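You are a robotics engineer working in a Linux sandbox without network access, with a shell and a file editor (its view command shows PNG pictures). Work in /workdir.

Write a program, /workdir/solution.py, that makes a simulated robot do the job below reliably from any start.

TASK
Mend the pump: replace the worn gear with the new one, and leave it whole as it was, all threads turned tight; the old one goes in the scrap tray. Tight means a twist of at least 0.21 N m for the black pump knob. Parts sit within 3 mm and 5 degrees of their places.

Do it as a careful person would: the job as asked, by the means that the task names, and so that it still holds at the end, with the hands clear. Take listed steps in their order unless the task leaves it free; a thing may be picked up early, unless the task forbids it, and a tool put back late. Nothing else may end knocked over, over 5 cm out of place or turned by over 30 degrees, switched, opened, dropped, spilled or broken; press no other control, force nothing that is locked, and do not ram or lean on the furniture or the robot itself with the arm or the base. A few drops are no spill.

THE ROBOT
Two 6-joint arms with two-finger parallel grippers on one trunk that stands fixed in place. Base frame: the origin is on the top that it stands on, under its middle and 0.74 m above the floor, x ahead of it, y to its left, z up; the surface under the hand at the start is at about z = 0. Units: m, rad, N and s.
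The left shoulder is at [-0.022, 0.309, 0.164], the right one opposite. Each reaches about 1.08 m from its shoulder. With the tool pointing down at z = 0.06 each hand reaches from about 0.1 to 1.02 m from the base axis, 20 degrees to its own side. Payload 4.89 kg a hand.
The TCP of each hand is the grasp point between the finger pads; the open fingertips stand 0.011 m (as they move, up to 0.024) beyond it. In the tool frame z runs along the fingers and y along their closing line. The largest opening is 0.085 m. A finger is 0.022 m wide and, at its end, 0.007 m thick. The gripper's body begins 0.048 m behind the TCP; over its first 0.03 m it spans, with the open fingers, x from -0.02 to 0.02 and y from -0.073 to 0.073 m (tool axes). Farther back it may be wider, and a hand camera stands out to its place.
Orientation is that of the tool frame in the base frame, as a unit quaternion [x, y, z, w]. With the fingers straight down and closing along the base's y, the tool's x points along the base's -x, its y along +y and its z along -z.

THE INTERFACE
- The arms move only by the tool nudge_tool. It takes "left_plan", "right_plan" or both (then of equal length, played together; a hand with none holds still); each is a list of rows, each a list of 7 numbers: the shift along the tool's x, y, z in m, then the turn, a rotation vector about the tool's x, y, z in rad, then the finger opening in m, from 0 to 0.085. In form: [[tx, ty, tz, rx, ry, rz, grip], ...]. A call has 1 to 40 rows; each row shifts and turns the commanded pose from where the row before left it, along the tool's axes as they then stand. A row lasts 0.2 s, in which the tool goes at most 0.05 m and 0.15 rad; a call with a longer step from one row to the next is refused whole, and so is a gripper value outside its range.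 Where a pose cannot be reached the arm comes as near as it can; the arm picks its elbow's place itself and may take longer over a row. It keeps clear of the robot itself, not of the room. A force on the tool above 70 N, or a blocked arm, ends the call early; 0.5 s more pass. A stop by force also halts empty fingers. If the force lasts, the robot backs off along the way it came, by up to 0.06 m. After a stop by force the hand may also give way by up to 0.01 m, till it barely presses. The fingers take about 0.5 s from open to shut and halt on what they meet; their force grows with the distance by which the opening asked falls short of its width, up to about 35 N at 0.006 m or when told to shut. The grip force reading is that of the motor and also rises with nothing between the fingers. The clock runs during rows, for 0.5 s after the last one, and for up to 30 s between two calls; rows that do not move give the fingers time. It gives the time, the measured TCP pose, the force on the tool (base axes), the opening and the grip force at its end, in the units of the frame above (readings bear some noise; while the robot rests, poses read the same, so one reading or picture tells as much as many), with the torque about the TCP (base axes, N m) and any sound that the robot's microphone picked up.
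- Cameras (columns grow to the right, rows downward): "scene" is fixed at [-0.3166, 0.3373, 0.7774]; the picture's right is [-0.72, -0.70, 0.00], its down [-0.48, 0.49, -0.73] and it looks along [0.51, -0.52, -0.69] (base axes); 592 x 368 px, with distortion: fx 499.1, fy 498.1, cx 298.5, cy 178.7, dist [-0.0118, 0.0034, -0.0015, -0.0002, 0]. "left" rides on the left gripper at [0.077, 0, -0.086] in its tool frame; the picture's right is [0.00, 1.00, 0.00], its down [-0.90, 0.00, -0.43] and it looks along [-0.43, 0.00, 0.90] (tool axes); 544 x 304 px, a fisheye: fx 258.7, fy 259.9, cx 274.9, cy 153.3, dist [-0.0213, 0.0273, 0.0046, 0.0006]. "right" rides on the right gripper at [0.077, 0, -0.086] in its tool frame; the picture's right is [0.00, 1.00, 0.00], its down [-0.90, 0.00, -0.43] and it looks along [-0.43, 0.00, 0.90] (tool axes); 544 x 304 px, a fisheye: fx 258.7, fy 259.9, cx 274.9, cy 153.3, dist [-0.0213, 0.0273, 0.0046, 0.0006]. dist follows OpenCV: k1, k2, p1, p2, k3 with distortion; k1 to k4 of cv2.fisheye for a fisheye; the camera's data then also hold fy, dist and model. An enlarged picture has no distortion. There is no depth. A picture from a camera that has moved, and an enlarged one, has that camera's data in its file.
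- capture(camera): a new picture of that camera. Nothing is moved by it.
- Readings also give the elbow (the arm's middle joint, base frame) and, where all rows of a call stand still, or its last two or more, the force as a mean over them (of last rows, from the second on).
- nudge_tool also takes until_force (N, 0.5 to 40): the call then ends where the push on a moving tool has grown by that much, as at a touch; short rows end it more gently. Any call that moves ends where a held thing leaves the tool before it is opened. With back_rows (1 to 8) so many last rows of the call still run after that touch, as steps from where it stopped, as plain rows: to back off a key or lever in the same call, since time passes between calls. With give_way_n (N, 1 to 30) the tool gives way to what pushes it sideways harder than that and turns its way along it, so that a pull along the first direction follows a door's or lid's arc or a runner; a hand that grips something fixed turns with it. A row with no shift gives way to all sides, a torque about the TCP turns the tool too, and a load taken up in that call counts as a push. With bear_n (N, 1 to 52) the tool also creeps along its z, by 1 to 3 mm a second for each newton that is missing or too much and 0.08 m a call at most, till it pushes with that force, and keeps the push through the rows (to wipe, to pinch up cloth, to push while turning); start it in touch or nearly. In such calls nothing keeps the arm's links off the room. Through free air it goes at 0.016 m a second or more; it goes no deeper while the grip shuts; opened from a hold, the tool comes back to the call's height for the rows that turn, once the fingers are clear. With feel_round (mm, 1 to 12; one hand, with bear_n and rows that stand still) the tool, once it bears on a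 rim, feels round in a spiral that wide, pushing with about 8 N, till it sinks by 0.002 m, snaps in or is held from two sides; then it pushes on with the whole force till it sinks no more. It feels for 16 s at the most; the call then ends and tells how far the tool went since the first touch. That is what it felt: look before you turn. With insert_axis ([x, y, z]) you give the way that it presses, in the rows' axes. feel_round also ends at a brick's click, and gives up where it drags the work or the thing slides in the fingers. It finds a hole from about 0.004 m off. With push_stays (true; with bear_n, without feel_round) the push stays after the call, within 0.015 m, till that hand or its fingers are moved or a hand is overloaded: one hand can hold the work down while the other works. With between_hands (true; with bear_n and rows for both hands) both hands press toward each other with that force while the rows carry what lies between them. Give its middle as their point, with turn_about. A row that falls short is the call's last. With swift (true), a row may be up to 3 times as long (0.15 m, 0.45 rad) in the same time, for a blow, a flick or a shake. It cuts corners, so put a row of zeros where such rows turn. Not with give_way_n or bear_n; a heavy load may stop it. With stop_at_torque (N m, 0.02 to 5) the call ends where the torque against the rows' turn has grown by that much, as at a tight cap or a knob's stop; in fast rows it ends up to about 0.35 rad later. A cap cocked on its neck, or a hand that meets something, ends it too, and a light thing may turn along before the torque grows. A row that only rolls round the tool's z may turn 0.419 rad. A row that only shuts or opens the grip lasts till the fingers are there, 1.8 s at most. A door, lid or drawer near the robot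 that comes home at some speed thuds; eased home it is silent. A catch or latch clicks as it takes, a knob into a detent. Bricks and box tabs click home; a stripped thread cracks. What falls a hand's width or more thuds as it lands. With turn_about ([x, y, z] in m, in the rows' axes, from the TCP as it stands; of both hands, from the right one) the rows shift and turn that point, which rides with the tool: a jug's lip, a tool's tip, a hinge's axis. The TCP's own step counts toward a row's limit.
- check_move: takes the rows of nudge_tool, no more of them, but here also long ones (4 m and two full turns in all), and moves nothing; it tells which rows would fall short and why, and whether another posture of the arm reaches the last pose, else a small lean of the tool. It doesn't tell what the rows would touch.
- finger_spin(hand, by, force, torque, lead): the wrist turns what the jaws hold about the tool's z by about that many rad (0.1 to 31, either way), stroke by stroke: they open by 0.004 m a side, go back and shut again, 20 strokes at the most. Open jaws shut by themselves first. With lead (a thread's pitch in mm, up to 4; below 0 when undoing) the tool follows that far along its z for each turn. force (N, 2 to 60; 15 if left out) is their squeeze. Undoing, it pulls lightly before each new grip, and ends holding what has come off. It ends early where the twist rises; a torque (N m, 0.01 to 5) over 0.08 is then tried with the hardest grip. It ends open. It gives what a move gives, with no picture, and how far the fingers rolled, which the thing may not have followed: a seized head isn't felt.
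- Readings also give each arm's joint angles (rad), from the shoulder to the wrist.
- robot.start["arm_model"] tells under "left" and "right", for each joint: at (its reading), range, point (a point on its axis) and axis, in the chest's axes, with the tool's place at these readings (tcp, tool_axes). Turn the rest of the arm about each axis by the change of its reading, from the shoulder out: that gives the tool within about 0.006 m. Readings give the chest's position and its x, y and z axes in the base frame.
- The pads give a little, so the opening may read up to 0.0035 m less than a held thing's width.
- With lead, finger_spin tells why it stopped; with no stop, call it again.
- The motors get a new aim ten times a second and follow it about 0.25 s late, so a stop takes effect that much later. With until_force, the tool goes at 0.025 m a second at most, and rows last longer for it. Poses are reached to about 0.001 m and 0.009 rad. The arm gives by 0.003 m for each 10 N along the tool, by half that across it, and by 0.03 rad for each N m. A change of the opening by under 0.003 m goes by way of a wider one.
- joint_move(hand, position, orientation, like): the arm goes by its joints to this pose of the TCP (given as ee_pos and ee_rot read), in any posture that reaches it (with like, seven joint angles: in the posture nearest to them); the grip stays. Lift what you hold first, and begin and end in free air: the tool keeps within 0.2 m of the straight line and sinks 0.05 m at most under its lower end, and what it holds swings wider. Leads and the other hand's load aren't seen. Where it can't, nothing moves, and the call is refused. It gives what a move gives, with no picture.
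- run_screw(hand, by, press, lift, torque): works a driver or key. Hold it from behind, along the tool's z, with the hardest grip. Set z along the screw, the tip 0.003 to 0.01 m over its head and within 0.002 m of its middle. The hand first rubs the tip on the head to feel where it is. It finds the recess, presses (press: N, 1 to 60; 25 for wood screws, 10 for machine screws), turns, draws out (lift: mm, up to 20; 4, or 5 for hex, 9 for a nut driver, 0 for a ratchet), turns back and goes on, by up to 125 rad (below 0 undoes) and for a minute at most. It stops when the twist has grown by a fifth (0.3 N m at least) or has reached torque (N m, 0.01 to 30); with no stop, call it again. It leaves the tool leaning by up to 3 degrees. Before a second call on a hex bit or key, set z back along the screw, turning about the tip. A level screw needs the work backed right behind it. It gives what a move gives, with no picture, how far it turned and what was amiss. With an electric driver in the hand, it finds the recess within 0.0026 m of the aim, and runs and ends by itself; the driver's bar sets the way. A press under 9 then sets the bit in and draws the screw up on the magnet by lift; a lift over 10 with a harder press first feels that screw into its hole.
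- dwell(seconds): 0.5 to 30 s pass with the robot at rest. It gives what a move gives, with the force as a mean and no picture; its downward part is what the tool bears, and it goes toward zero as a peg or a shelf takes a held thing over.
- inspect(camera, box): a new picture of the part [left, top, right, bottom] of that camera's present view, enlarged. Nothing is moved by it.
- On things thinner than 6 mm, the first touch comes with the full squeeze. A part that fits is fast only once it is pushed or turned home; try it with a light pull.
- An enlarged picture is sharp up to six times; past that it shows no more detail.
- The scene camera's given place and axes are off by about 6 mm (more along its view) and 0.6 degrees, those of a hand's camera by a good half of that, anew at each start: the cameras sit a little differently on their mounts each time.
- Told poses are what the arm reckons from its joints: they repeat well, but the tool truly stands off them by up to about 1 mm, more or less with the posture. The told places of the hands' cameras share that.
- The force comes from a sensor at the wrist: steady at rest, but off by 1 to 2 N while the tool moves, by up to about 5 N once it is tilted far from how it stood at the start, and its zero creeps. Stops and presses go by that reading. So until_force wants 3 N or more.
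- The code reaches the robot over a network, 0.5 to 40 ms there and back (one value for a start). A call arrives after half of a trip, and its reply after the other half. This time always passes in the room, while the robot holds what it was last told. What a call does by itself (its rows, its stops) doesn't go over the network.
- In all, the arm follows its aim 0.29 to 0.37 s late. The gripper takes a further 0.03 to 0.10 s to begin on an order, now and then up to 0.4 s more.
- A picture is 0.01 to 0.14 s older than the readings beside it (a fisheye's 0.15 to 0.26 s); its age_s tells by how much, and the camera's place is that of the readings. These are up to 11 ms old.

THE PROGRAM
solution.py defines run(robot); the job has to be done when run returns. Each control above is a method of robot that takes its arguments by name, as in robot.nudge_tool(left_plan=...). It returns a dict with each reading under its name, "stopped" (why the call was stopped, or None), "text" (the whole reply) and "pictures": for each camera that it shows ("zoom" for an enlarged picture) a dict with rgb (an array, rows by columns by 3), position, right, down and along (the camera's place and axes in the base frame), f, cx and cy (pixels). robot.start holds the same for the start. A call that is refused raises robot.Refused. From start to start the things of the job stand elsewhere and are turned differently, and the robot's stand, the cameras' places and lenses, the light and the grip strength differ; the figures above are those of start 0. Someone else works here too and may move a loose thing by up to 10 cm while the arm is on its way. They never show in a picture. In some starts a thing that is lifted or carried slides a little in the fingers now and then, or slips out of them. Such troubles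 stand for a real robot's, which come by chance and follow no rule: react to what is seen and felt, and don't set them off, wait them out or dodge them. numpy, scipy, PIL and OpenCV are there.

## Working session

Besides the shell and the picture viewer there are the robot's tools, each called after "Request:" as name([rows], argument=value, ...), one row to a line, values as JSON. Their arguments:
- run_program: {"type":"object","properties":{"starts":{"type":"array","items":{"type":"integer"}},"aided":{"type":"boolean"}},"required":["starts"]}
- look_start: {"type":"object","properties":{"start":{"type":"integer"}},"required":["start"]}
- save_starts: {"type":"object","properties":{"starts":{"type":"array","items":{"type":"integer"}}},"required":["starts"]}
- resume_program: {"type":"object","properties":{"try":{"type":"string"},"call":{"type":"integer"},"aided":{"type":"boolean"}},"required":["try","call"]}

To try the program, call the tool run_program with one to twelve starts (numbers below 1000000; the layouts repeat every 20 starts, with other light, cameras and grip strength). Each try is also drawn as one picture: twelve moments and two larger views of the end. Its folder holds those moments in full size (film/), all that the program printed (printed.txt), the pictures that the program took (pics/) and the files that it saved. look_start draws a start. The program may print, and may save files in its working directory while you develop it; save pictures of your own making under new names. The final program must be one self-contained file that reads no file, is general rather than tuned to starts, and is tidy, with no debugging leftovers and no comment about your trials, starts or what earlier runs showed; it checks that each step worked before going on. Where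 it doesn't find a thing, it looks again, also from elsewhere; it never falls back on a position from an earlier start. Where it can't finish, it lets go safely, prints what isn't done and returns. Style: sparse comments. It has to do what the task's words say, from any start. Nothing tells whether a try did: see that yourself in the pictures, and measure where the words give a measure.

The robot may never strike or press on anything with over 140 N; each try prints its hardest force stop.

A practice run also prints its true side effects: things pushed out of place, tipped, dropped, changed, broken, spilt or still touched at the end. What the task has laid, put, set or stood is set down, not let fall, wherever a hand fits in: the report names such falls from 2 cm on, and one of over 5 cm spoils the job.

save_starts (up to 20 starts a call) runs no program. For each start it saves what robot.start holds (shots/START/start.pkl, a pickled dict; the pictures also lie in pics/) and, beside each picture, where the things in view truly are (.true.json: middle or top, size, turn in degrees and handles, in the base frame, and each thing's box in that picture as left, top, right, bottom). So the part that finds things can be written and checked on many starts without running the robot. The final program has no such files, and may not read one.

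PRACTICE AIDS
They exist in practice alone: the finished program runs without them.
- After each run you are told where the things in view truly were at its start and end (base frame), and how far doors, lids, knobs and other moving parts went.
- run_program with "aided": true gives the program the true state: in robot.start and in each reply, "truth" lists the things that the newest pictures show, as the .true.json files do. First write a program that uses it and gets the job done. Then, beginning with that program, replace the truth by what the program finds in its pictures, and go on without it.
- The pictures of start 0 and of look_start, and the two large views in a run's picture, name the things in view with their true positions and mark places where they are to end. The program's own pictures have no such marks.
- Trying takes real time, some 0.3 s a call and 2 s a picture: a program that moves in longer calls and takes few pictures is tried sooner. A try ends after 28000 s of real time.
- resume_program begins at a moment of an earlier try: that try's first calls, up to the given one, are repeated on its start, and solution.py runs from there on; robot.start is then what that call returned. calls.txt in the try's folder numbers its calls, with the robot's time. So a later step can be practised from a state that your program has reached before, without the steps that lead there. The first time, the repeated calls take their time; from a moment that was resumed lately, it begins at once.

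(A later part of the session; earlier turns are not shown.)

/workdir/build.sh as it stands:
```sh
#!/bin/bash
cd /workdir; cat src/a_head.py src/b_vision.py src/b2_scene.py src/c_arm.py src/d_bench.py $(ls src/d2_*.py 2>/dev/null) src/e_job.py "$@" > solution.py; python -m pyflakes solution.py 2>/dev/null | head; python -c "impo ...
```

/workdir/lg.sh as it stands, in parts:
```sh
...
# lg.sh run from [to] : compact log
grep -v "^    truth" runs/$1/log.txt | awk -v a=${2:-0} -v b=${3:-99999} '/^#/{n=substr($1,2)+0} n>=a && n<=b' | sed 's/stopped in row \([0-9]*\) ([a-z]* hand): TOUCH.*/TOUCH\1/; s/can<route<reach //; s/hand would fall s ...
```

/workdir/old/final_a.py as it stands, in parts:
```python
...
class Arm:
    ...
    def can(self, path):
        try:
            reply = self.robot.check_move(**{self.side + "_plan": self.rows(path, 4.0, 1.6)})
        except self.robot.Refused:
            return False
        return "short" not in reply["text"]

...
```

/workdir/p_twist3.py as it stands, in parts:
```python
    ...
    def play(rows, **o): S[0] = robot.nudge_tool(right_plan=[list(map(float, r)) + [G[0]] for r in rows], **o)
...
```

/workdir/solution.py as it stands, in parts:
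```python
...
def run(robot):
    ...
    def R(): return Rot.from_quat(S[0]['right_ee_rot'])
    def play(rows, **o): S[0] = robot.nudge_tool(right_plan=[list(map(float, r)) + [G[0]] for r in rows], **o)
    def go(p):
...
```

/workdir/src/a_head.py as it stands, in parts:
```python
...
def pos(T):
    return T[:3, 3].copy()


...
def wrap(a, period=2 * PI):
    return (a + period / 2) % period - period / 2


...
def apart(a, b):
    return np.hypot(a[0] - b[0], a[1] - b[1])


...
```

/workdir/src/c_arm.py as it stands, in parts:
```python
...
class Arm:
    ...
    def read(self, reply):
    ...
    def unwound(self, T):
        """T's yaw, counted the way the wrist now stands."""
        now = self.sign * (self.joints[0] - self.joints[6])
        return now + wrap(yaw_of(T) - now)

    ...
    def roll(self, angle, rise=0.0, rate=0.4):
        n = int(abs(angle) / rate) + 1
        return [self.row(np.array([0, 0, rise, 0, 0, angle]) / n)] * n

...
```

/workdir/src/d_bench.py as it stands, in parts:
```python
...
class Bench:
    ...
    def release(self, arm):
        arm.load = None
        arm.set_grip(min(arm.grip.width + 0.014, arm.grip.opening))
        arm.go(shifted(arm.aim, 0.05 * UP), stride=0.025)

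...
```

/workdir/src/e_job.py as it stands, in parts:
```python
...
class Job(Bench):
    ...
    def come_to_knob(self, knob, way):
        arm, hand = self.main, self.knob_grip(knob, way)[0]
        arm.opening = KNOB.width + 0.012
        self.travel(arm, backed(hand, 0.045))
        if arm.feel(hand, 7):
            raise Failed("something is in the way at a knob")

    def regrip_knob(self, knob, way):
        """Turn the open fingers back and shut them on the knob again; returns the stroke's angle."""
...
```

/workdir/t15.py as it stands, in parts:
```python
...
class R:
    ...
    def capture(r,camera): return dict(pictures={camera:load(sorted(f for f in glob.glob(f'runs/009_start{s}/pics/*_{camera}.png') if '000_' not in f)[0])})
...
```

```bash
cd /workdir && for s in 51 55 43 50; do echo == $s; grep "play<tighten\|play<screw_down\|play<feel<seat\|play<seat" runs/021_start$s/log.txt | tail -22 | sed 's/ r play</ /; s/<fit[a-z_<]* | / /; s/(right hand).*torque grew.*/TQ/; s/stopped in //; s/ t[0-9.]* u/ u/; s/  */ /g' | cut -c1-130; done
```

```text
== 51
#209 t387 feel<seat | [230.1 -35.5 71.9] y94.1 u1.64 gap12.0 f[ 0.3 -0.3 1. ] tw0.01 row 5 (right hand): TOUCH; 's line, as far al
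#274 t497 feel<seat | [229.7 -18.2 71.1] y90.0 u1.57 gap56.0 f[ 0.4 -0.3 -2.5] tw0.01 row 10 (right hand): TOUCH; 's line, as far 
#319 t578 feel<seat | [235.1 -71.3 105.2] y174.4 u3.04 gap31.6 f[ 0.7 -0.1 1. ] tw0.02 row 4 (right hand): TOUCH; 's line, as far 
#323 t586 screw_down [230.1 -70.9 104.7] y-123.9 u-2.16 gap30.8 f[-0.2 -1. 5.6] tw0.03 
#327 t596 screw_down [230. -71.2 102.9] y-124.2 u-2.17 gap30.8 f[ 0.3 -1.3 5.8] tw0.03 
#331 t607 screw_down [229.9 -71. 102.1] y-123.9 u-2.16 gap31.2 f[ 1.6 -4.7 6.5] tw0.03 
#336 t618 screw_down [230.2 -70.5 102. ] y-124.2 u-2.17 gap31.6 f[ 0.1 -1.7 3. ] tw0.03 
#340 t628 screw_down [230.3 -70.7 100.9] y-124.2 u-2.17 gap31.2 f[-0.2 -0.7 3. ] tw0.04 
#344 t639 screw_down [230.2 -70.5 99.8] y-124.1 u-2.17 gap30.8 f[ 0.4 -1.3 3.3] tw0.05 
#348 t648 screw_down [229.7 -71.3 98.5] y66.6 u1.16 gap30.8 f[-0.8 -1.6 1.1] tw-0.10 row 15 TQ
#352 t659 tighten [230.1 -71.1 100. ] y-173.1 u3.26 gap30.8 f[-0.6 -1.6 1.4] tw-0.27 row 11 TQ
#398 t736 feel<seat | [229.5 31.4 103.8] y145.6 u2.54 gap30.4 f[ 1.3 0.8 -0.1] tw0.00 row 4 (right hand): TOUCH; 's line, as far a
#402 t744 screw_down [229.9 30.8 104.5] y-114.9 u-2.01 gap31.6 f[-0.6 -1.2 4.6] tw0.05 
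#406 t755 screw_down [230. 30.8 102.7] y-115.1 u-2.01 gap31.2 f[-0.1 -1. 2.6] tw0.04 
#410 t766 screw_down [230.3 31.7 102.2] y-114.7 u-2.00 gap30.4 f[-2.4 0.2 4.5] tw0.03 
#414 t776 screw_down [230.2 31.6 101.1] y-115.0 u-2.01 gap31.2 f[-2.3 1.5 2.2] tw0.03 
#418 t787 screw_down [230.2 31.4 99.8] y-115.0 u-2.01 gap31.6 f[-2.3 1.8 1.9] tw0.04 
#422 t798 screw_down [230.4 31.5 99.2] y-115.0 u-2.01 gap31.6 f[ 0.4 -0.8 2.6] tw0.04 
#426 t807 screw_down [230. 30.9 98.9] y73.1 u1.28 gap30.8 f[ 0.3 1.7 -0.1] tw-0.17 row 15 TQ
#430 t816 tighten [229.5 30.6 99.6] y-156.3 u3.55 gap30.8 f[-0.2 -0.2 -0.3] tw-0.28 row 8 TQ
== 55
#332 t644 feel<seat | [180.1 14.4 71.9] y77.5 u1.35 gap12.0 f[-0.3 0.7 2. ] tw-0.01 row 5 (right hand): TOUCH; 's line, as far alo
#350 t672 feel<seat | [179.9 31.5 82.7] y89.7 u1.57 gap56.0 f[ 0.4 0.7 -1.5] tw-0.02 row 10 (right hand): TOUCH; 's line, as far a
#611 t1000 feel<seat | [179.8 -20.6 105.5] y162.1 u2.83 gap31.2 f[0.3 0.3 1. ] tw-0.01 row 4 (right hand): TOUCH; 's line, as far 
#615 t1008 screw_down [179.9 -20.7 104.6] y-113.3 u-1.98 gap31.2 f[ 2.5 -2.7 2.2] tw0.01 
#619 t1020 screw_down [180.2 -20.4 103.1] y-113.7 u-1.98 gap31.6 f[-0.7 -1.1 5.3] tw0.02 
#623 t1030 screw_down [179.8 -20.6 101.9] y-113.5 u-1.98 gap31.2 f[-0.5 -1.3 5.8] tw0.01 
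#627 t1041 screw_down [180. -20.7 101.4] y-113.7 u-1.98 gap30.8 f[ 2.7 -2.7 2.4] tw0.00 
#632 t1053 screw_down [179.9 -20.7 101. ] y-113.7 u-1.98 gap30.8 f[ 2.4 -2.5 2.8] tw0.01 
#636 t1064 screw_down [179.9 -20.8 99.3] y-113.4 u-1.98 gap31.2 f[-0.5 0.6 -0.1] tw0.01 
#640 t1074 screw_down [180.2 -20.4 99. ] y72.6 u1.27 gap31.6 f[-0.1 -0.3 1.3] tw-0.17 row 16 TQ
#644 t1085 tighten [180.3 -20.5 99.3] y-178.6 u3.17 gap30.4 f[-0.7 -0.8 1.3] tw-0.37 row 17 TQ
#684 t1159 feel<seat | [179.6 80.6 105.1] y55.5 u0.97 gap30.8 f[1. 0. 0.9] tw-0.02 row 4 (right hand): TOUCH; 's line, as far alon
#688 t1168 screw_down [179.9 81.3 105. ] y-106.5 u-1.86 gap31.6 f[-0.7 -1.5 5.3] tw0.00 
#692 t1179 screw_down [179.9 81.5 103.1] y-106.6 u-1.86 gap30.8 f[-0.3 -1.7 5.9] tw0.01 
#696 t1190 screw_down [179.9 81.6 102. ] y-106.8 u-1.86 gap30.8 f[2.1 3.1 3.1] tw0.00 
#700 t1201 screw_down [179.9 81.2 101.1] y-106.8 u-1.86 gap31.2 f[-0.1 0.3 2.7] tw0.01 
#704 t1212 screw_down [179.9 81.2 100.4] y-106.6 u-1.86 gap31.6 f[-0.5 0.8 2.9] tw0.02 
#709 t1223 screw_down [179.8 80.7 100.4] y-106.7 u-1.86 gap31.2 f[-1.1 -0.4 2.4] tw0.01 
#713 t1234 screw_down [179.8 81.3 99.4] y82.1 u1.43 gap30.8 f[-0.1 -0.9 0.4] tw-0.17 row 15 TQ
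#717 t1244 tighten [179.9 81.5 100.4] y-152.3 u3.62 gap30.8 f[-0.2 -0.5 0.6] tw-0.17 row 10 TQ
== 43
#352 t575 feel<seat | [230.4 -86.1 71.8] y100.7 u1.76 gap11.8 f[0.1 0. 1.6] tw0.00 row 5 (right hand): TOUCH; 's line, as far alon
#370 t599 feel<seat | [230.9 -68.3 109.8] y90.0 u1.57 gap55.9 f[ 0.4 0. -2.2] tw-0.02 row 3 (right hand): TOUCH; 's line, as far a
#371 t619 seat [230.4 -68.6 70.2] y90.6 u1.58 gap55.9 f[-0.2 -0.1 4. ] tw-0.62 {'the right tool went since the first touch': [-0.0
#422 t718 feel<seat | [ 230.5 -121. 105.3] y83.8 u1.46 gap30.7 f[ 0.4 -0.3 1.5] tw0.02 row 4 (right hand): TOUCH; 's line, as far 
#426 t727 screw_down [ 230.1 -121. 105.3] y-130.2 u-2.27 gap30.3 f[-1.7 -1. 6.5] tw0.00 
#430 t738 screw_down [ 230.4 -120.9 103.3] y-130.5 u-2.28 gap31.1 f[-1.3 -1.1 6.5] tw0.01 
#434 t750 screw_down [ 230.4 -120.4 102.1] y-130.2 u-2.27 gap31.4 f[-1.5 -1. 5.8] tw0.02 
#438 t760 screw_down [ 230.4 -120.6 100.6] y-130.7 u-2.28 gap31.4 f[-0.5 -0.7 3.4] tw0.01 
#442 t771 screw_down [ 230.2 -120.6 100.1] y-130.6 u-2.28 gap31.1 f[-1. 0.4 4.5] tw0.00 
#446 t782 screw_down [ 230.6 -120.4 99.1] y-130.7 u-2.28 gap30.3 f[-3.3 2.4 3.7] tw0.02 
#450 t793 screw_down [ 230.4 -120.3 98.8] y58.6 u1.02 gap30.7 f[1.3 1.8 0.6] tw-0.13 row 15 TQ
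#454 t803 tighten [ 229.8 -120.4 99.2] y177.5 u3.10 gap30.7 f[1.7 2. 0.1] tw-0.24 row 12 TQ
#470 t827 feel<seat | [230.6 -18.6 117.1] y177.7 u3.10 gap30.3 f[ 0.7 -0.2 1.5] tw-0.05 row 4 (right hand): TOUCH; 's line, as far
#474 t835 screw_down [230.3 -18.4 104.7] y-119.0 u-2.08 gap31.1 f[-0.4 -1.5 6.7] tw0.01 
#478 t846 screw_down [230.6 -18.4 103. ] y-119.0 u-2.08 gap31.4 f[-2.8 1.9 3.1] tw0.02 
#482 t857 screw_down [230.4 -18.2 102.4] y-118.9 u-2.08 gap31.1 f[-3.6 0.6 5.6] tw0.04 
#486 t868 screw_down [230.8 -18. 101.1] y-119.1 u-2.08 gap30.3 f[-2.5 1.8 3.1] tw0.01 
#490 t879 screw_down [230.6 -18.2 100.3] y-119.2 u-2.08 gap31.1 f[-2.6 2.5 2.9] tw0.01 
#494 t890 screw_down [230.3 -18.1 99.2] y-119.3 u-2.08 gap31.4 f[-2.6 2.5 3.3] tw0.02 
#498 t901 screw_down [230.3 -19.2 98.3] y71.0 u1.24 gap31.4 f[-0.1 -0.6 0.1] tw-0.16 row 15 TQ
#502 t912 tighten [229.9 -18.8 99.2] y-179.3 u3.15 gap30.3 f[ 0.3 -0.9 0. ] tw-0.20 row 15 TQ
== 50
#331 t663 feel<seat | [280.4 -86. 71.5] y92.4 u1.61 gap12.0 f[0.9 0.3 1.4] tw0.00 row 5 (right hand): TOUCH; 's line, as far along
#349 t688 feel<seat | [280.4 -69.4 71.6] y90.3 u1.58 gap55.9 f[ 1.2 0. -2.1] tw-0.01 row 10 (right hand): TOUCH; 's line, as far a
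#394 t764 feel<seat | [ 282.2 -122.3 113.5] y158.1 u2.76 gap31.7 f[1.2 0.5 0.8] tw0.01 row 3 (right hand): TOUCH; 's line, as far 
#395 t767 seat [ 280.2 -121.3 104.7] y158.0 u2.76 gap31.7 f[-0.4 0.2 6.4] tw0.02 row 3 (right hand): it sank and bears again, or i
#399 t775 screw_down [ 280.1 -121.6 104.6] y-135.5 u-2.36 gap31.2 f[-0.2 -0.7 6.4] tw0.04 
#403 t787 screw_down [ 280.3 -121.2 102.6] y-135.6 u-2.37 gap30.4 f[ 1.4 -0.8 3.9] tw0.03 
#407 t797 screw_down [ 280.2 -121.5 102.1] y-135.5 u-2.36 gap31.2 f[ 0.9 -1.6 6. ] tw0.03 
#411 t808 screw_down [ 280.9 -120.8 100.9] y-135.6 u-2.37 gap31.7 f[ 0.8 -1. 2.9] tw0.04 
#415 t819 screw_down [ 280.6 -121.1 100.1] y-135.6 u-2.37 gap31.7 f[ 0.8 -1.1 3.1] tw0.02 
#419 t830 screw_down [ 280.6 -121.2 99.6] y-135.6 u-2.37 gap31.2 f[ 0.6 -0.2 3.4] tw0.03 
#423 t840 screw_down [ 280. -121.5 98.3] y52.0 u0.91 gap30.4 f[ 1. 0.4 -0.1] tw-0.14 row 15 TQ
#427 t850 tighten [ 280.1 -121.1 99.6] y175.6 u3.07 gap30.7 f[2.1 2. 0.3] tw-0.42 row 11 TQ
#472 t931 feel<seat | [280.3 -18.5 105.2] y87.2 u1.52 gap31.7 f[2. 0.2 1.2] tw0.02 row 4 (right hand): TOUCH; 's line, as far alon
#476 t940 screw_down [280.4 -18.9 104.6] y-123.7 u-2.16 gap30.7 f[ 0.1 -0.4 6. ] tw0.02 
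#480 t952 screw_down [280.2 -18.9 102.6] y-123.8 u-2.16 gap30.7 f[ 0. -1.2 5.8] tw0.01 
#484 t963 screw_down [280.5 -18.6 102.1] y-123.8 u-2.16 gap31.2 f[ 0.9 -0.8 5.6] tw0.00 
#489 t975 screw_down [280.2 -19.4 101.4] y-123.8 u-2.16 gap31.7 f[1.2 0.4 0.4] tw0.03 
#493 t985 screw_down [280.2 -19.1 100.5] y-123.9 u-2.16 gap31.7 f[ 0.8 -0.5 2.7] tw0.03 
#497 t995 screw_down [280.4 -19. 98.8] y-123.9 u-2.16 gap30.7 f[1.6 0.7 2.2] tw0.03 
#501 t1006 screw_down [279.9 -19.5 99.2] y61.3 u1.07 gap30.7 f[ 0.9 1. -0.1] tw-0.19 row 16 TQ
#505 t1016 tighten [279.8 -19. 100.3] y-172.8 u3.27 gap30.4 f[0.8 2. 0.3] tw-0.40 row 11 TQ
```

```bash
cd /workdir && cat > p_margin.py <<'EOF'
_cr = Job.check_result
def check_result(j):
    _cr(j); arm = j.main
    def yaw(k):
        return min((t for t in arm.robot.capture(camera=arm.side)['truth'] if 'knob' in t['name']), key=lambda t: apart(t['centre'], pos(k.home)))['yaw']
    for k in j.knobs:
        j.heights[k] = 0; j.come_to_knob(k, 1); y0 = yaw(k); j.regrip_knob(k, 1)
        arm.play(arm.roll(1.7, rate=0.1)); arm.play(arm.roll(-0.3, rate=0.1)); zero = arm.twist; y1 = yaw(k); u1 = arm.unwound(arm.pose); out = []
        for _ in range(24):
            arm.play(arm.roll(-0.06, rate=0.02)); out.append((wrap(y1 + np.degrees(arm.unwound(arm.pose) - u1) - y0, 360), zero - arm.twist + 0.02))
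            if len(out) > 3 and out[-1][1] > 0.21 and out[-2][1] > 0.15: break
        print('degrees short of where it was left : twist', *('%.0f:%.2f' % o for o in out[-6:]), '| true', wrap(yaw(k) - y0, 360))
        j.release(arm)
Job.check_result = check_result
EOF
./build.sh dbg.py p_margin.py
```

```text
1861 solution.py
```

Request:
run_program(starts=[92,93,94,95,96,97,98,99], aided=true)

```text
start 92: the program ran to its end; ended at 660 s after 367 calls; force stops 0; side effects: none; picture: runs/027_start92/film.png
truly, at the start (base frame, m): new gear middle [0.169, -0.278, 0.018], turned -114.0 degrees; white pump cover middle [0.28, -0.12, 0.058], turned -90.0 degrees; black pump knob middle [0.28, -0.069, 0.082], turned -90.0 degrees; black pump knob middle [0.28, -0.171, 0.082], turned -90.0 degrees; scrap tray top [0.28, 0.15, 0.004], turned -87.0 degrees; leaflet middle [0.505, -0.048, 0.133], turned -104.0 degrees; grease carton middle [0.61, 0.31, 0.02], turned -82.0 degrees; scrap tray middle [0.28, 0.15, 0.014], turned -87.0 degrees
truly, at the end (base frame, m): new gear middle [0.28, -0.136, 0.048], turned -72.0 degrees; white pump cover middle [0.28, -0.12, 0.058], turned -90.0 degrees; black pump knob middle [0.28, -0.069, 0.081], turned 6.0 degrees; black pump knob middle [0.28, -0.171, 0.081], turned -5.0 degrees; worn gear middle [0.28, 0.15, 0.022], turned -72.0 degrees; scrap tray top [0.28, 0.15, 0.004], turned -87.0 degrees; leaflet middle [0.505, -0.048, 0.133], turned -104.0 degrees; scrap tray middle [0.28, 0.15, 0.014], turned -87.0 degrees
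degrees short of where it was left : twist 3:-0.05 -1:-0.30 -4:-0.22 -7:-0.50 -11:-0.60 -14:-0.48 | true -10.0
degrees short of where it was left : twist 15:-0.19 12:-0.18 8:-0.30 5:-0.34 2:-0.20 -2:-0.43 | true -1.0
The pump is mended.
calls 367 robot s 660 real s 1160

start 93: the program ran to its end; ended at 659 s after 348 calls; force stops 0; side effects: none; picture: runs/027_start93/film.png
truly, at the start (base frame, m): new gear middle [0.186, 0.133, 0.018], turned 172.0 degrees; white pump cover middle [0.28, 0.08, 0.058], turned -90.0 degrees; black pump knob middle [0.28, 0.131, 0.082], turned -90.0 degrees; black pump knob middle [0.28, 0.029, 0.082], turned -90.0 degrees; scrap tray top [0.28, 0.35, 0.004], turned -87.0 degrees; grease carton middle [0.61, 0.51, 0.02], turned -82.0 degrees; leaflet middle [0.564, 0.191, 0.133], turned -83.0 degrees; scrap tray middle [0.28, 0.35, 0.014], turned -87.0 degrees
truly, at the end (base frame, m): new gear middle [0.28, 0.064, 0.048], turned 180.0 degrees; white pump cover middle [0.28, 0.081, 0.058], turned -90.0 degrees; black pump knob middle [0.28, 0.131, 0.081], turned 51.0 degrees; black pump knob middle [0.28, 0.029, 0.081], turned 46.0 degrees; worn gear middle [0.28, 0.349, 0.022], turned -72.0 degrees; scrap tray top [0.28, 0.35, 0.004], turned -87.0 degrees; scrap tray middle [0.28, 0.35, 0.014], turned -87.0 degrees; leaflet middle [0.564, 0.191, 0.133], turned -83.0 degrees
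degrees short of where it was left : twist 12:-0.23 8:-0.09 5:-0.00 2:-0.39 -2:-0.25 -5:-0.49 | true -4.0
degrees short of where it was left : twist 16:-0.17 12:-0.22 9:-0.30 6:-0.25 2:-0.31 -1:-0.29 | true 3.0
The pump is mended.
calls 348 robot s 658 real s 1114

start 94: the program ran to its end; ended at 688 s after 395 calls; force stops 0; side effects: none; picture: runs/027_start94/film.png
truly, at the start (base frame, m): new gear middle [0.19, -0.051, 0.018], turned 46.0 degrees; white pump cover middle [0.18, 0.08, 0.058], turned -90.0 degrees; black pump knob middle [0.18, 0.131, 0.082], turned -90.0 degrees; black pump knob middle [0.18, 0.029, 0.082], turned -90.0 degrees; scrap tray top [0.18, 0.35, 0.004], turned -87.0 degrees; grease carton middle [0.51, 0.51, 0.02], turned -82.0 degrees
truly, at the end (base frame, m): white pump cover middle [0.181, 0.08, 0.058], turned -90.0 degrees; black pump knob middle [0.18, 0.131, 0.081], turned -51.0 degrees; black pump knob middle [0.18, 0.029, 0.081], turned 38.0 degrees; worn gear middle [0.188, 0.348, 0.022], turned -107.0 degrees; scrap tray top [0.18, 0.35, 0.004], turned -87.0 degrees; leaflet middle [0.396, 0.138, 0.133], turned -82.0 degrees; scrap tray middle [0.18, 0.35, 0.014], turned -87.0 degrees
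degrees short of where it was left : twist -3:-0.29 -6:-0.52 -9:-0.41 -13:-0.43 -16:-0.38 -20:-0.37 | true -6.0
degrees short of where it was left : twist 1:-0.47 -2:-0.51 -6:-0.27 -9:-0.59 -12:-0.51 -16:-0.36 | true -6.0
The pump is mended.
calls 395 robot s 688 real s 1153

start 95: the program ran to its end; ended at 882 s after 486 calls; force stops 0; side effects: none; picture: runs/027_start95/film.png
truly, at the start (base frame, m): new gear middle [0.186, -0.201, 0.018], turned -5.0 degrees; white pump cover middle [0.18, 0.03, 0.058], turned -90.0 degrees; black pump knob middle [0.18, 0.081, 0.082], turned -90.0 degrees; black pump knob middle [0.18, -0.021, 0.082], turned -90.0 degrees; scrap tray top [0.18, 0.3, 0.004], turned -87.0 degrees; grease carton middle [0.51, 0.46, 0.02], turned -82.0 degrees; leaflet middle [0.369, 0.094, 0.133], turned -95.0 degrees; scrap tray middle [0.18, 0.3, 0.014], turned -87.0 degrees
truly, at the end (base frame, m): white pump cover middle [0.181, 0.03, 0.058], turned -90.0 degrees; black pump knob middle [0.18, 0.081, 0.081], turned -35.0 degrees; black pump knob middle [0.18, -0.021, 0.081], turned -60.0 degrees; worn gear middle [0.183, 0.295, 0.022], turned -112.0 degrees; scrap tray top [0.18, 0.3, 0.004], turned -87.0 degrees; leaflet middle [0.369, 0.094, 0.133], turned -95.0 degrees; scrap tray middle [0.18, 0.3, 0.014], turned -87.0 degrees
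SLIP knob #71 [186.6 -92.3  54.7] y-21.8 t0.1
degrees short of where it was left : twist -1:-0.29 -5:-0.34 -8:-0.19 -12:-0.43 -15:-0.33 -19:0.04 | true -10.0
degrees short of where it was left : twist 15:-0.14 11:-0.19 8:-0.22 4:-0.05 1:-0.19 -2:-0.30 | true 5.0
The pump is mended.
calls 486 robot s 882 real s 1431

start 96: the program ran to its end; ended at 744 s after 396 calls; force stops 0; side effects: none; picture: runs/027_start96/film.png
truly, at the start (base frame, m): new gear middle [0.105, -0.262, 0.018], turned -103.0 degrees; white pump cover middle [0.13, -0.07, 0.058], turned -90.0 degrees; black pump knob middle [0.13, -0.019, 0.082], turned -90.0 degrees; black pump knob middle [0.13, -0.121, 0.082], turned -90.0 degrees; scrap tray top [0.13, 0.2, 0.004], turned -87.0 degrees; leaflet middle [0.427, -0.139, 0.133], turned -80.0 degrees
truly, at the end (base frame, m): steel drive gear middle [0.13, -0.054, 0.048], turned -90.0 degrees; white pump cover middle [0.13, -0.07, 0.058], turned -90.0 degrees; black pump knob middle [0.13, -0.019, 0.081], turned 89.0 degrees; black pump knob middle [0.13, -0.121, 0.081], turned 48.0 degrees; worn gear middle [0.132, 0.199, 0.022], turned -77.0 degrees; scrap tray top [0.13, 0.2, 0.004], turned -87.0 degrees; scrap tray middle [0.13, 0.2, 0.014], turned -87.0 degrees; leaflet middle [0.427, -0.139, 0.133], turned -80.0 degrees
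degrees short of where it was left : twist 15:-0.19 11:-0.02 8:-0.18 5:-0.35 1:-0.43 -3:0.15 | true -1.0
degrees short of where it was left : twist 11:-0.14 7:-0.01 4:-0.28 1:0.04 -3:-0.08 -6:-0.40 | true -4.0
The pump is mended.
calls 396 robot s 744 real s 1245

start 97: the program ran to its end; ended at 715 s after 397 calls; force stops 0; side effects: none; picture: runs/027_start97/film.png
truly, at the start (base frame, m): new gear middle [0.134, -0.151, 0.018], turned 104.0 degrees; white pump cover middle [0.23, -0.07, 0.058], turned -90.0 degrees; black pump knob middle [0.23, -0.019, 0.082], turned -90.0 degrees; black pump knob middle [0.23, -0.121, 0.082], turned -90.0 degrees; scrap tray top [0.23, 0.2, 0.004], turned -87.0 degrees; leaflet middle [0.491, -0.082, 0.133], turned -90.0 degrees; grease carton middle [0.56, 0.36, 0.02], turned -82.0 degrees
truly, at the end (base frame, m): new gear middle [0.23, -0.086, 0.048], turned 109.0 degrees; white pump cover middle [0.23, -0.07, 0.058], turned -90.0 degrees; black pump knob middle [0.23, -0.019, 0.081], turned 47.0 degrees; black pump knob middle [0.23, -0.121, 0.081], turned 95.0 degrees; worn gear middle [0.231, 0.196, 0.022], turned -73.0 degrees; scrap tray top [0.23, 0.2, 0.004], turned -87.0 degrees; leaflet middle [0.491, -0.082, 0.133], turned -90.0 degrees; scrap tray middle [0.23, 0.2, 0.014], turned -87.0 degrees
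degrees short of where it was left : twist 15:-0.16 12:-0.26 8:0.09 5:0.12 1:-0.26 -2:-0.24 | true 0.0
degrees short of where it was left : twist 12:-0.05 8:-0.28 5:-0.36 2:-0.29 -2:-0.43 -5:-0.26 | true -4.0
The pump is mended.
calls 397 robot s 715 real s 1262

start 98: the program ran to its end; ended at 653 s after 349 calls; force stops 0; side effects: none; picture: runs/027_start98/film.png
truly, at the start (base frame, m): new gear middle [0.285, -0.284, 0.018], turned -171.0 degrees; white pump cover middle [0.23, -0.12, 0.058], turned -90.0 degrees; black pump knob middle [0.23, -0.069, 0.082], turned -90.0 degrees; black pump knob middle [0.23, -0.171, 0.082], turned -90.0 degrees; scrap tray top [0.23, 0.15, 0.004], turned -87.0 degrees; leaflet middle [0.504, -0.109, 0.133], turned -89.0 degrees; scrap tray middle [0.23, 0.15, 0.014], turned -87.0 degrees
truly, at the end (base frame, m): new gear middle [0.23, -0.136, 0.048], turned -180.0 degrees; white pump cover middle [0.23, -0.12, 0.058], turned -90.0 degrees; black pump knob middle [0.23, -0.069, 0.081], turned 43.0 degrees; black pump knob middle [0.23, -0.171, 0.081], turned 54.0 degrees; worn gear middle [0.227, 0.149, 0.022], turned -72.0 degrees; scrap tray top [0.23, 0.15, 0.004], turned -87.0 degrees; leaflet middle [0.504, -0.109, 0.133], turned -89.0 degrees; scrap tray middle [0.23, 0.15, 0.014], turned -87.0 degrees
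degrees short of where it was left : twist 16:-0.16 12:-0.15 9:-0.18 5:-0.04 2:-0.06 -1:-0.04 | true 7.0
degrees short of where it was left : twist 7:-0.11 4:-0.37 0:-0.12 -3:-0.02 -6:-0.11 -10:-0.53 | true -7.0
The pump is mended.
calls 349 robot s 653 real s 1157

start 99: the program ran to its end; ended at 830 s after 449 calls; force stops 0; side effects: none; picture: runs/027_start99/film.png
truly, at the start (base frame, m): new gear middle [0.251, -0.108, 0.018], turned 75.0 degrees; white pump cover middle [0.23, 0.08, 0.058], turned -90.0 degrees; black pump knob middle [0.23, 0.131, 0.082], turned -90.0 degrees; black pump knob middle [0.23, 0.029, 0.082], turned -90.0 degrees; scrap tray top [0.23, 0.35, 0.004], turned -87.0 degrees; leaflet middle [0.432, 0.024, 0.133], turned -89.0 degrees; grease carton middle [0.56, 0.51, 0.02], turned -82.0 degrees; scrap tray middle [0.23, 0.35, 0.014], turned -87.0 degrees
truly, at the end (base frame, m): steel drive gear middle [0.23, 0.096, 0.048], turned -90.0 degrees; new gear middle [0.23, 0.064, 0.048], turned -180.0 degrees; white pump cover middle [0.23, 0.081, 0.058], turned -90.0 degrees; black pump knob middle [0.23, 0.131, 0.081], turned -1.0 degrees; black pump knob middle [0.23, 0.029, 0.081], turned -41.0 degrees; worn gear middle [0.23, 0.347, 0.022], turned -73.0 degrees; scrap tray top [0.23, 0.35, 0.004], turned -87.0 degrees; leaflet middle [0.432, 0.024, 0.133], turned -89.0 degrees; scrap tray middle [0.23, 0.35, 0.014], turned -87.0 degrees
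SLIP knob #110 [238.2 230.   37.4] y-158.0 t0.2
degrees short of where it was left : twist 16:-0.15 12:-0.17 9:-0.26 6:-0.15 2:-0.15 -1:-0.21 | true 1.0
degrees short of where it was left : twist 6:-0.27 3:-0.20 -1:-0.40 -4:-0.34 -7:-0.28 -11:-0.41 | true -8.0
The pump is mended.
calls 449 robot s 830 real s 1394
```

```bash
cd /workdir && cat > t16.py <<'EOF'
import re,glob,ast,numpy as np,sys
for d in sorted(glob.glob('runs/%s_start*'%sys.argv[1])):
    L=open(d+'/log.txt').read().split('\n')
    pr=[l for l in open(d+'/printed.txt') if 'degrees short' in l]
    idx=[i for i,l in enumerate(L) if re.search(r' play<check_result',l)]
    groups=[idx[:26],idx[26:52]]
    for g,p in zip(groups,pr):
        rows=[(float(re.search(r' y(-?[\d.]+) t',L[i]).group(1)),float(re.search(r' tw(-?[\d.]+)',L[i]).group(1))) for i in g][2:]
        a=np.degrees(np.unwrap(np.radians([r[0] for r in rows]))); tw=np.array([r[1] for r in rows])
        last=float(re.findall(r'(-?\d+):',p)[-1]); a=a-a[-1]+last
        tw=tw-np.median(tw[:5])
        k=next(i for i in range(len(tw)) if tw[i]>0.06)
        seat=a[k]+tw[k]/0.011
        print(d[-7:],'seat %.0f deg before -> %.2f Nm |'%(seat,0.02+0.011*seat),*('%.0f:%.2f'%x for x in list(zip(a,tw))[k-2:k+7]))
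EOF
python t16.py 027
```

```text
Traceback (most recent call last):
  File "/workdir/t16.py", line 10, in <module>
    last=float(re.findall(r'(-?\d+):',p)[-1]); a=a-a[-1]+last
                                                   ~^^^^
IndexError: index -1 is out of bounds for axis 0 with size 0
```

```bash
cd /workdir && grep -v "^    truth" runs/027_start92/log.txt | tail -34 | cut -c1-150 | head -12
```

```text
#331 t611 r go<reach<come_to_knob | [280.  -68.7 144.6] y-129.1 t0.1 u-2.25 gap44.2 f[-0.1  0.3  0.3] tw0.00   
#332 t613 r feel<come_to_knob<check_result | [280.2 -68.6  99.1] y-129.1 t0.1 u-2.25 gap44.2 f[0.2 0.3 0.5] tw0.01   
#334 t614 r regrip_knob<check_result<<module> | [280.2 -68.5  99.3] y-129.1 t0.1 u-2.25 gap44.2 f[-0.2  0.1  0.4] tw0.01   
#335 t615 r go<regrip_knob<check_result | [280.2 -68.5  99.3] y-129.1 t0.1 u-2.25 gap44.2 f[-0.2  0.1  0.4] tw0.01   
#336 t617 r set_grip<regrip_knob<check_result | [280.4 -68.6  99.4] y-128.9 t0.3 u-2.25 gap30.4 f[-0.  -0.1  0.8] tw-0.23   
#337 t621 r check_result<<module><_run_code | [279.7 -68.8  99.6] y-31.7 t0.2 u-0.55 gap30.4 f[-0.3  0.3  0.5] tw0.00   
#338 t622 r check_result<<module><_run_code | [279.7 -68.7  99.5] y-48.7 t0.1 u-0.85 gap30.4 f[0.  0.6 0.7] tw0.05   
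#340 t624 r check_result<<module><_run_code | [279.8 -68.7  99.5] y-52.1 t0.1 u-0.91 gap30.4 f[-0.2  0.4  0.5] tw0.04   
#341 t625 r check_result<<module><_run_code | [279.8 -68.7  99.5] y-55.5 t0.2 u-0.97 gap30.4 f[0.  0.7 0.3] tw0.05   
#342 t626 r check_result<<module><_run_code | [279.8 -68.7  99.5] y-58.9 t0.1 u-1.03 gap30.4 f[-0.4  0.5  0.2] tw0.05   
#343 t628 r check_result<<module><_run_code | [279.8 -68.6  99.5] y-62.3 t0.1 u-1.09 gap30.4 f[0.  0.4 0.5] tw0.04   
#344 t629 r check_result<<module><_run_code | [279.9 -68.6  99.5] y-65.8 t0.1 u-1.15 gap30.4 f[0.  0.3 0.3] tw0.04   
```

```bash
cd /workdir && sed -i "s/re.search(r' play<check_result',l)/re.search(r' [rl] check_result<',l)/" t16.py && python t16.py 027
```

```text
start92 seat 33 deg before -> 0.38 Nm | 30:0.05 26:0.05 23:0.11 20:0.11 16:0.03 13:0.25 10:0.30 6:0.33 3:0.06
start92 seat 34 deg before -> 0.40 Nm | 32:0.03 29:0.05 25:0.10 22:0.08 18:0.13 15:0.22 12:0.21 8:0.33 5:0.37
start93 seat 34 deg before -> 0.39 Nm | 33:0.01 29:0.04 26:0.09 22:0.11 19:0.14 16:0.19 12:0.26 9:0.12 5:0.03
start93 seat 33 deg before -> 0.38 Nm | 33:0.03 29:0.03 26:0.08 23:0.11 19:0.17 16:0.19 12:0.24 9:0.32 6:0.27
start94 seat 35 deg before -> 0.40 Nm | 35:0.03 31:0.06 28:0.08 24:0.11 21:0.18 18:0.09 14:0.22 11:0.31 7:0.24
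start94 seat 38 deg before -> 0.43 Nm | 38:0.00 35:0.03 31:0.07 28:0.06 25:0.15 21:0.15 18:0.19 14:0.28 11:0.21
start95 seat 39 deg before -> 0.45 Nm | 39:0.02 36:0.02 32:0.08 29:0.07 25:0.06 22:0.12 19:0.17 15:0.05 12:0.31
start95 seat 34 deg before -> 0.39 Nm | 35:0.01 32:0.00 29:0.06 25:0.07 22:0.05 19:0.11 15:0.15 12:0.20 8:0.23
start96 seat 33 deg before -> 0.38 Nm | 31:-0.05 28:-0.11 24:0.09 21:0.09 18:-0.09 14:0.20 11:0.03 8:0.19 4:0.36
start96 seat 34 deg before -> 0.39 Nm | 32:0.00 28:0.05 25:0.10 21:0.12 18:0.10 15:0.08 11:0.16 8:0.03 4:0.30
start97 seat 35 deg before -> 0.41 Nm | 36:0.01 32:-0.01 29:0.07 25:0.10 22:0.13 19:0.16 15:0.18 12:0.28 8:-0.07
start97 seat 35 deg before -> 0.41 Nm | 36:-0.01 32:0.02 29:0.07 25:0.10 22:0.11 19:0.13 15:0.22 12:0.07 8:0.30
start98 seat 33 deg before -> 0.38 Nm | 30:0.05 27:0.06 23:0.11 19:0.12 16:0.20 12:0.19 9:0.22 6:0.08 2:0.10
start98 seat 34 deg before -> 0.40 Nm | 34:0.01 30:0.03 27:0.08 24:0.11 21:0.13 17:0.16 14:0.07 10:0.23 7:0.13
start99 seat 32 deg before -> 0.37 Nm | 29:0.03 26:0.04 23:0.10 19:0.12 16:0.18 13:0.20 9:0.29 6:0.18 2:0.18
start99 seat 30 deg before -> 0.35 Nm | 30:0.04 26:0.06 23:0.08 20:0.11 16:0.18 13:0.22 9:0.15 6:0.28 2:0.21
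```

```bash
cd /workdir && ./build.sh && cmp solution.py old/final_a.py && cmp solution.py runs/022_start60/solution.py && echo same; sed -n '150,178p' runs/022_start66/calls.txt | tr '\n' ';' | sed 's/nudge_tool/N/g; s/check_move/C/g'; echo; sed -n '100,120p' runs/022_start71/calls.txt | tr '\n' ';' | sed 's/nudge_tool/N/g; s/check_move/C/g'
```

```text
1764 solution.py
same
150 294.1 s C;151 294.2 s C;152 294.3 s C;153 294.4 s C;154 294.4 s C;155 294.5 s C;156 294.6 s C;157 294.7 s C;158 294.8 s C;159 294.9 s C;160 295.3 s C;161 295.5 s C;162 299.9 s N;163 299.9 s inspect;164 301.1 s N;165 303.4 s N;166 304.6 s N;167 305.6 s N;168 306.7 s N;169 308.3 s N;170 310.6 s N;171 310.6 s C;172 314.5 s N;173 314.5 s C;174 317.2 s N;175 317.2 s capture;176 317.2 s C;177 319.7 s N;178 319.7 s capture;
100 212.5 s N;101 216.3 s N;102 217.8 s N;103 222.3 s N;104 223.4 s N;105 224.6 s N;106 228.3 s N;107 229.8 s N;108 231.1 s N;109 231.4 s C;110 235.1 s N;111 236.4 s N;112 238.2 s N;113 239.6 s N;114 240.6 s N;115 240.6 s C;116 247.7 s N;117 247.8 s capture;118 247.8 s C;119 250.3 s N;120 250.3 s capture;
```

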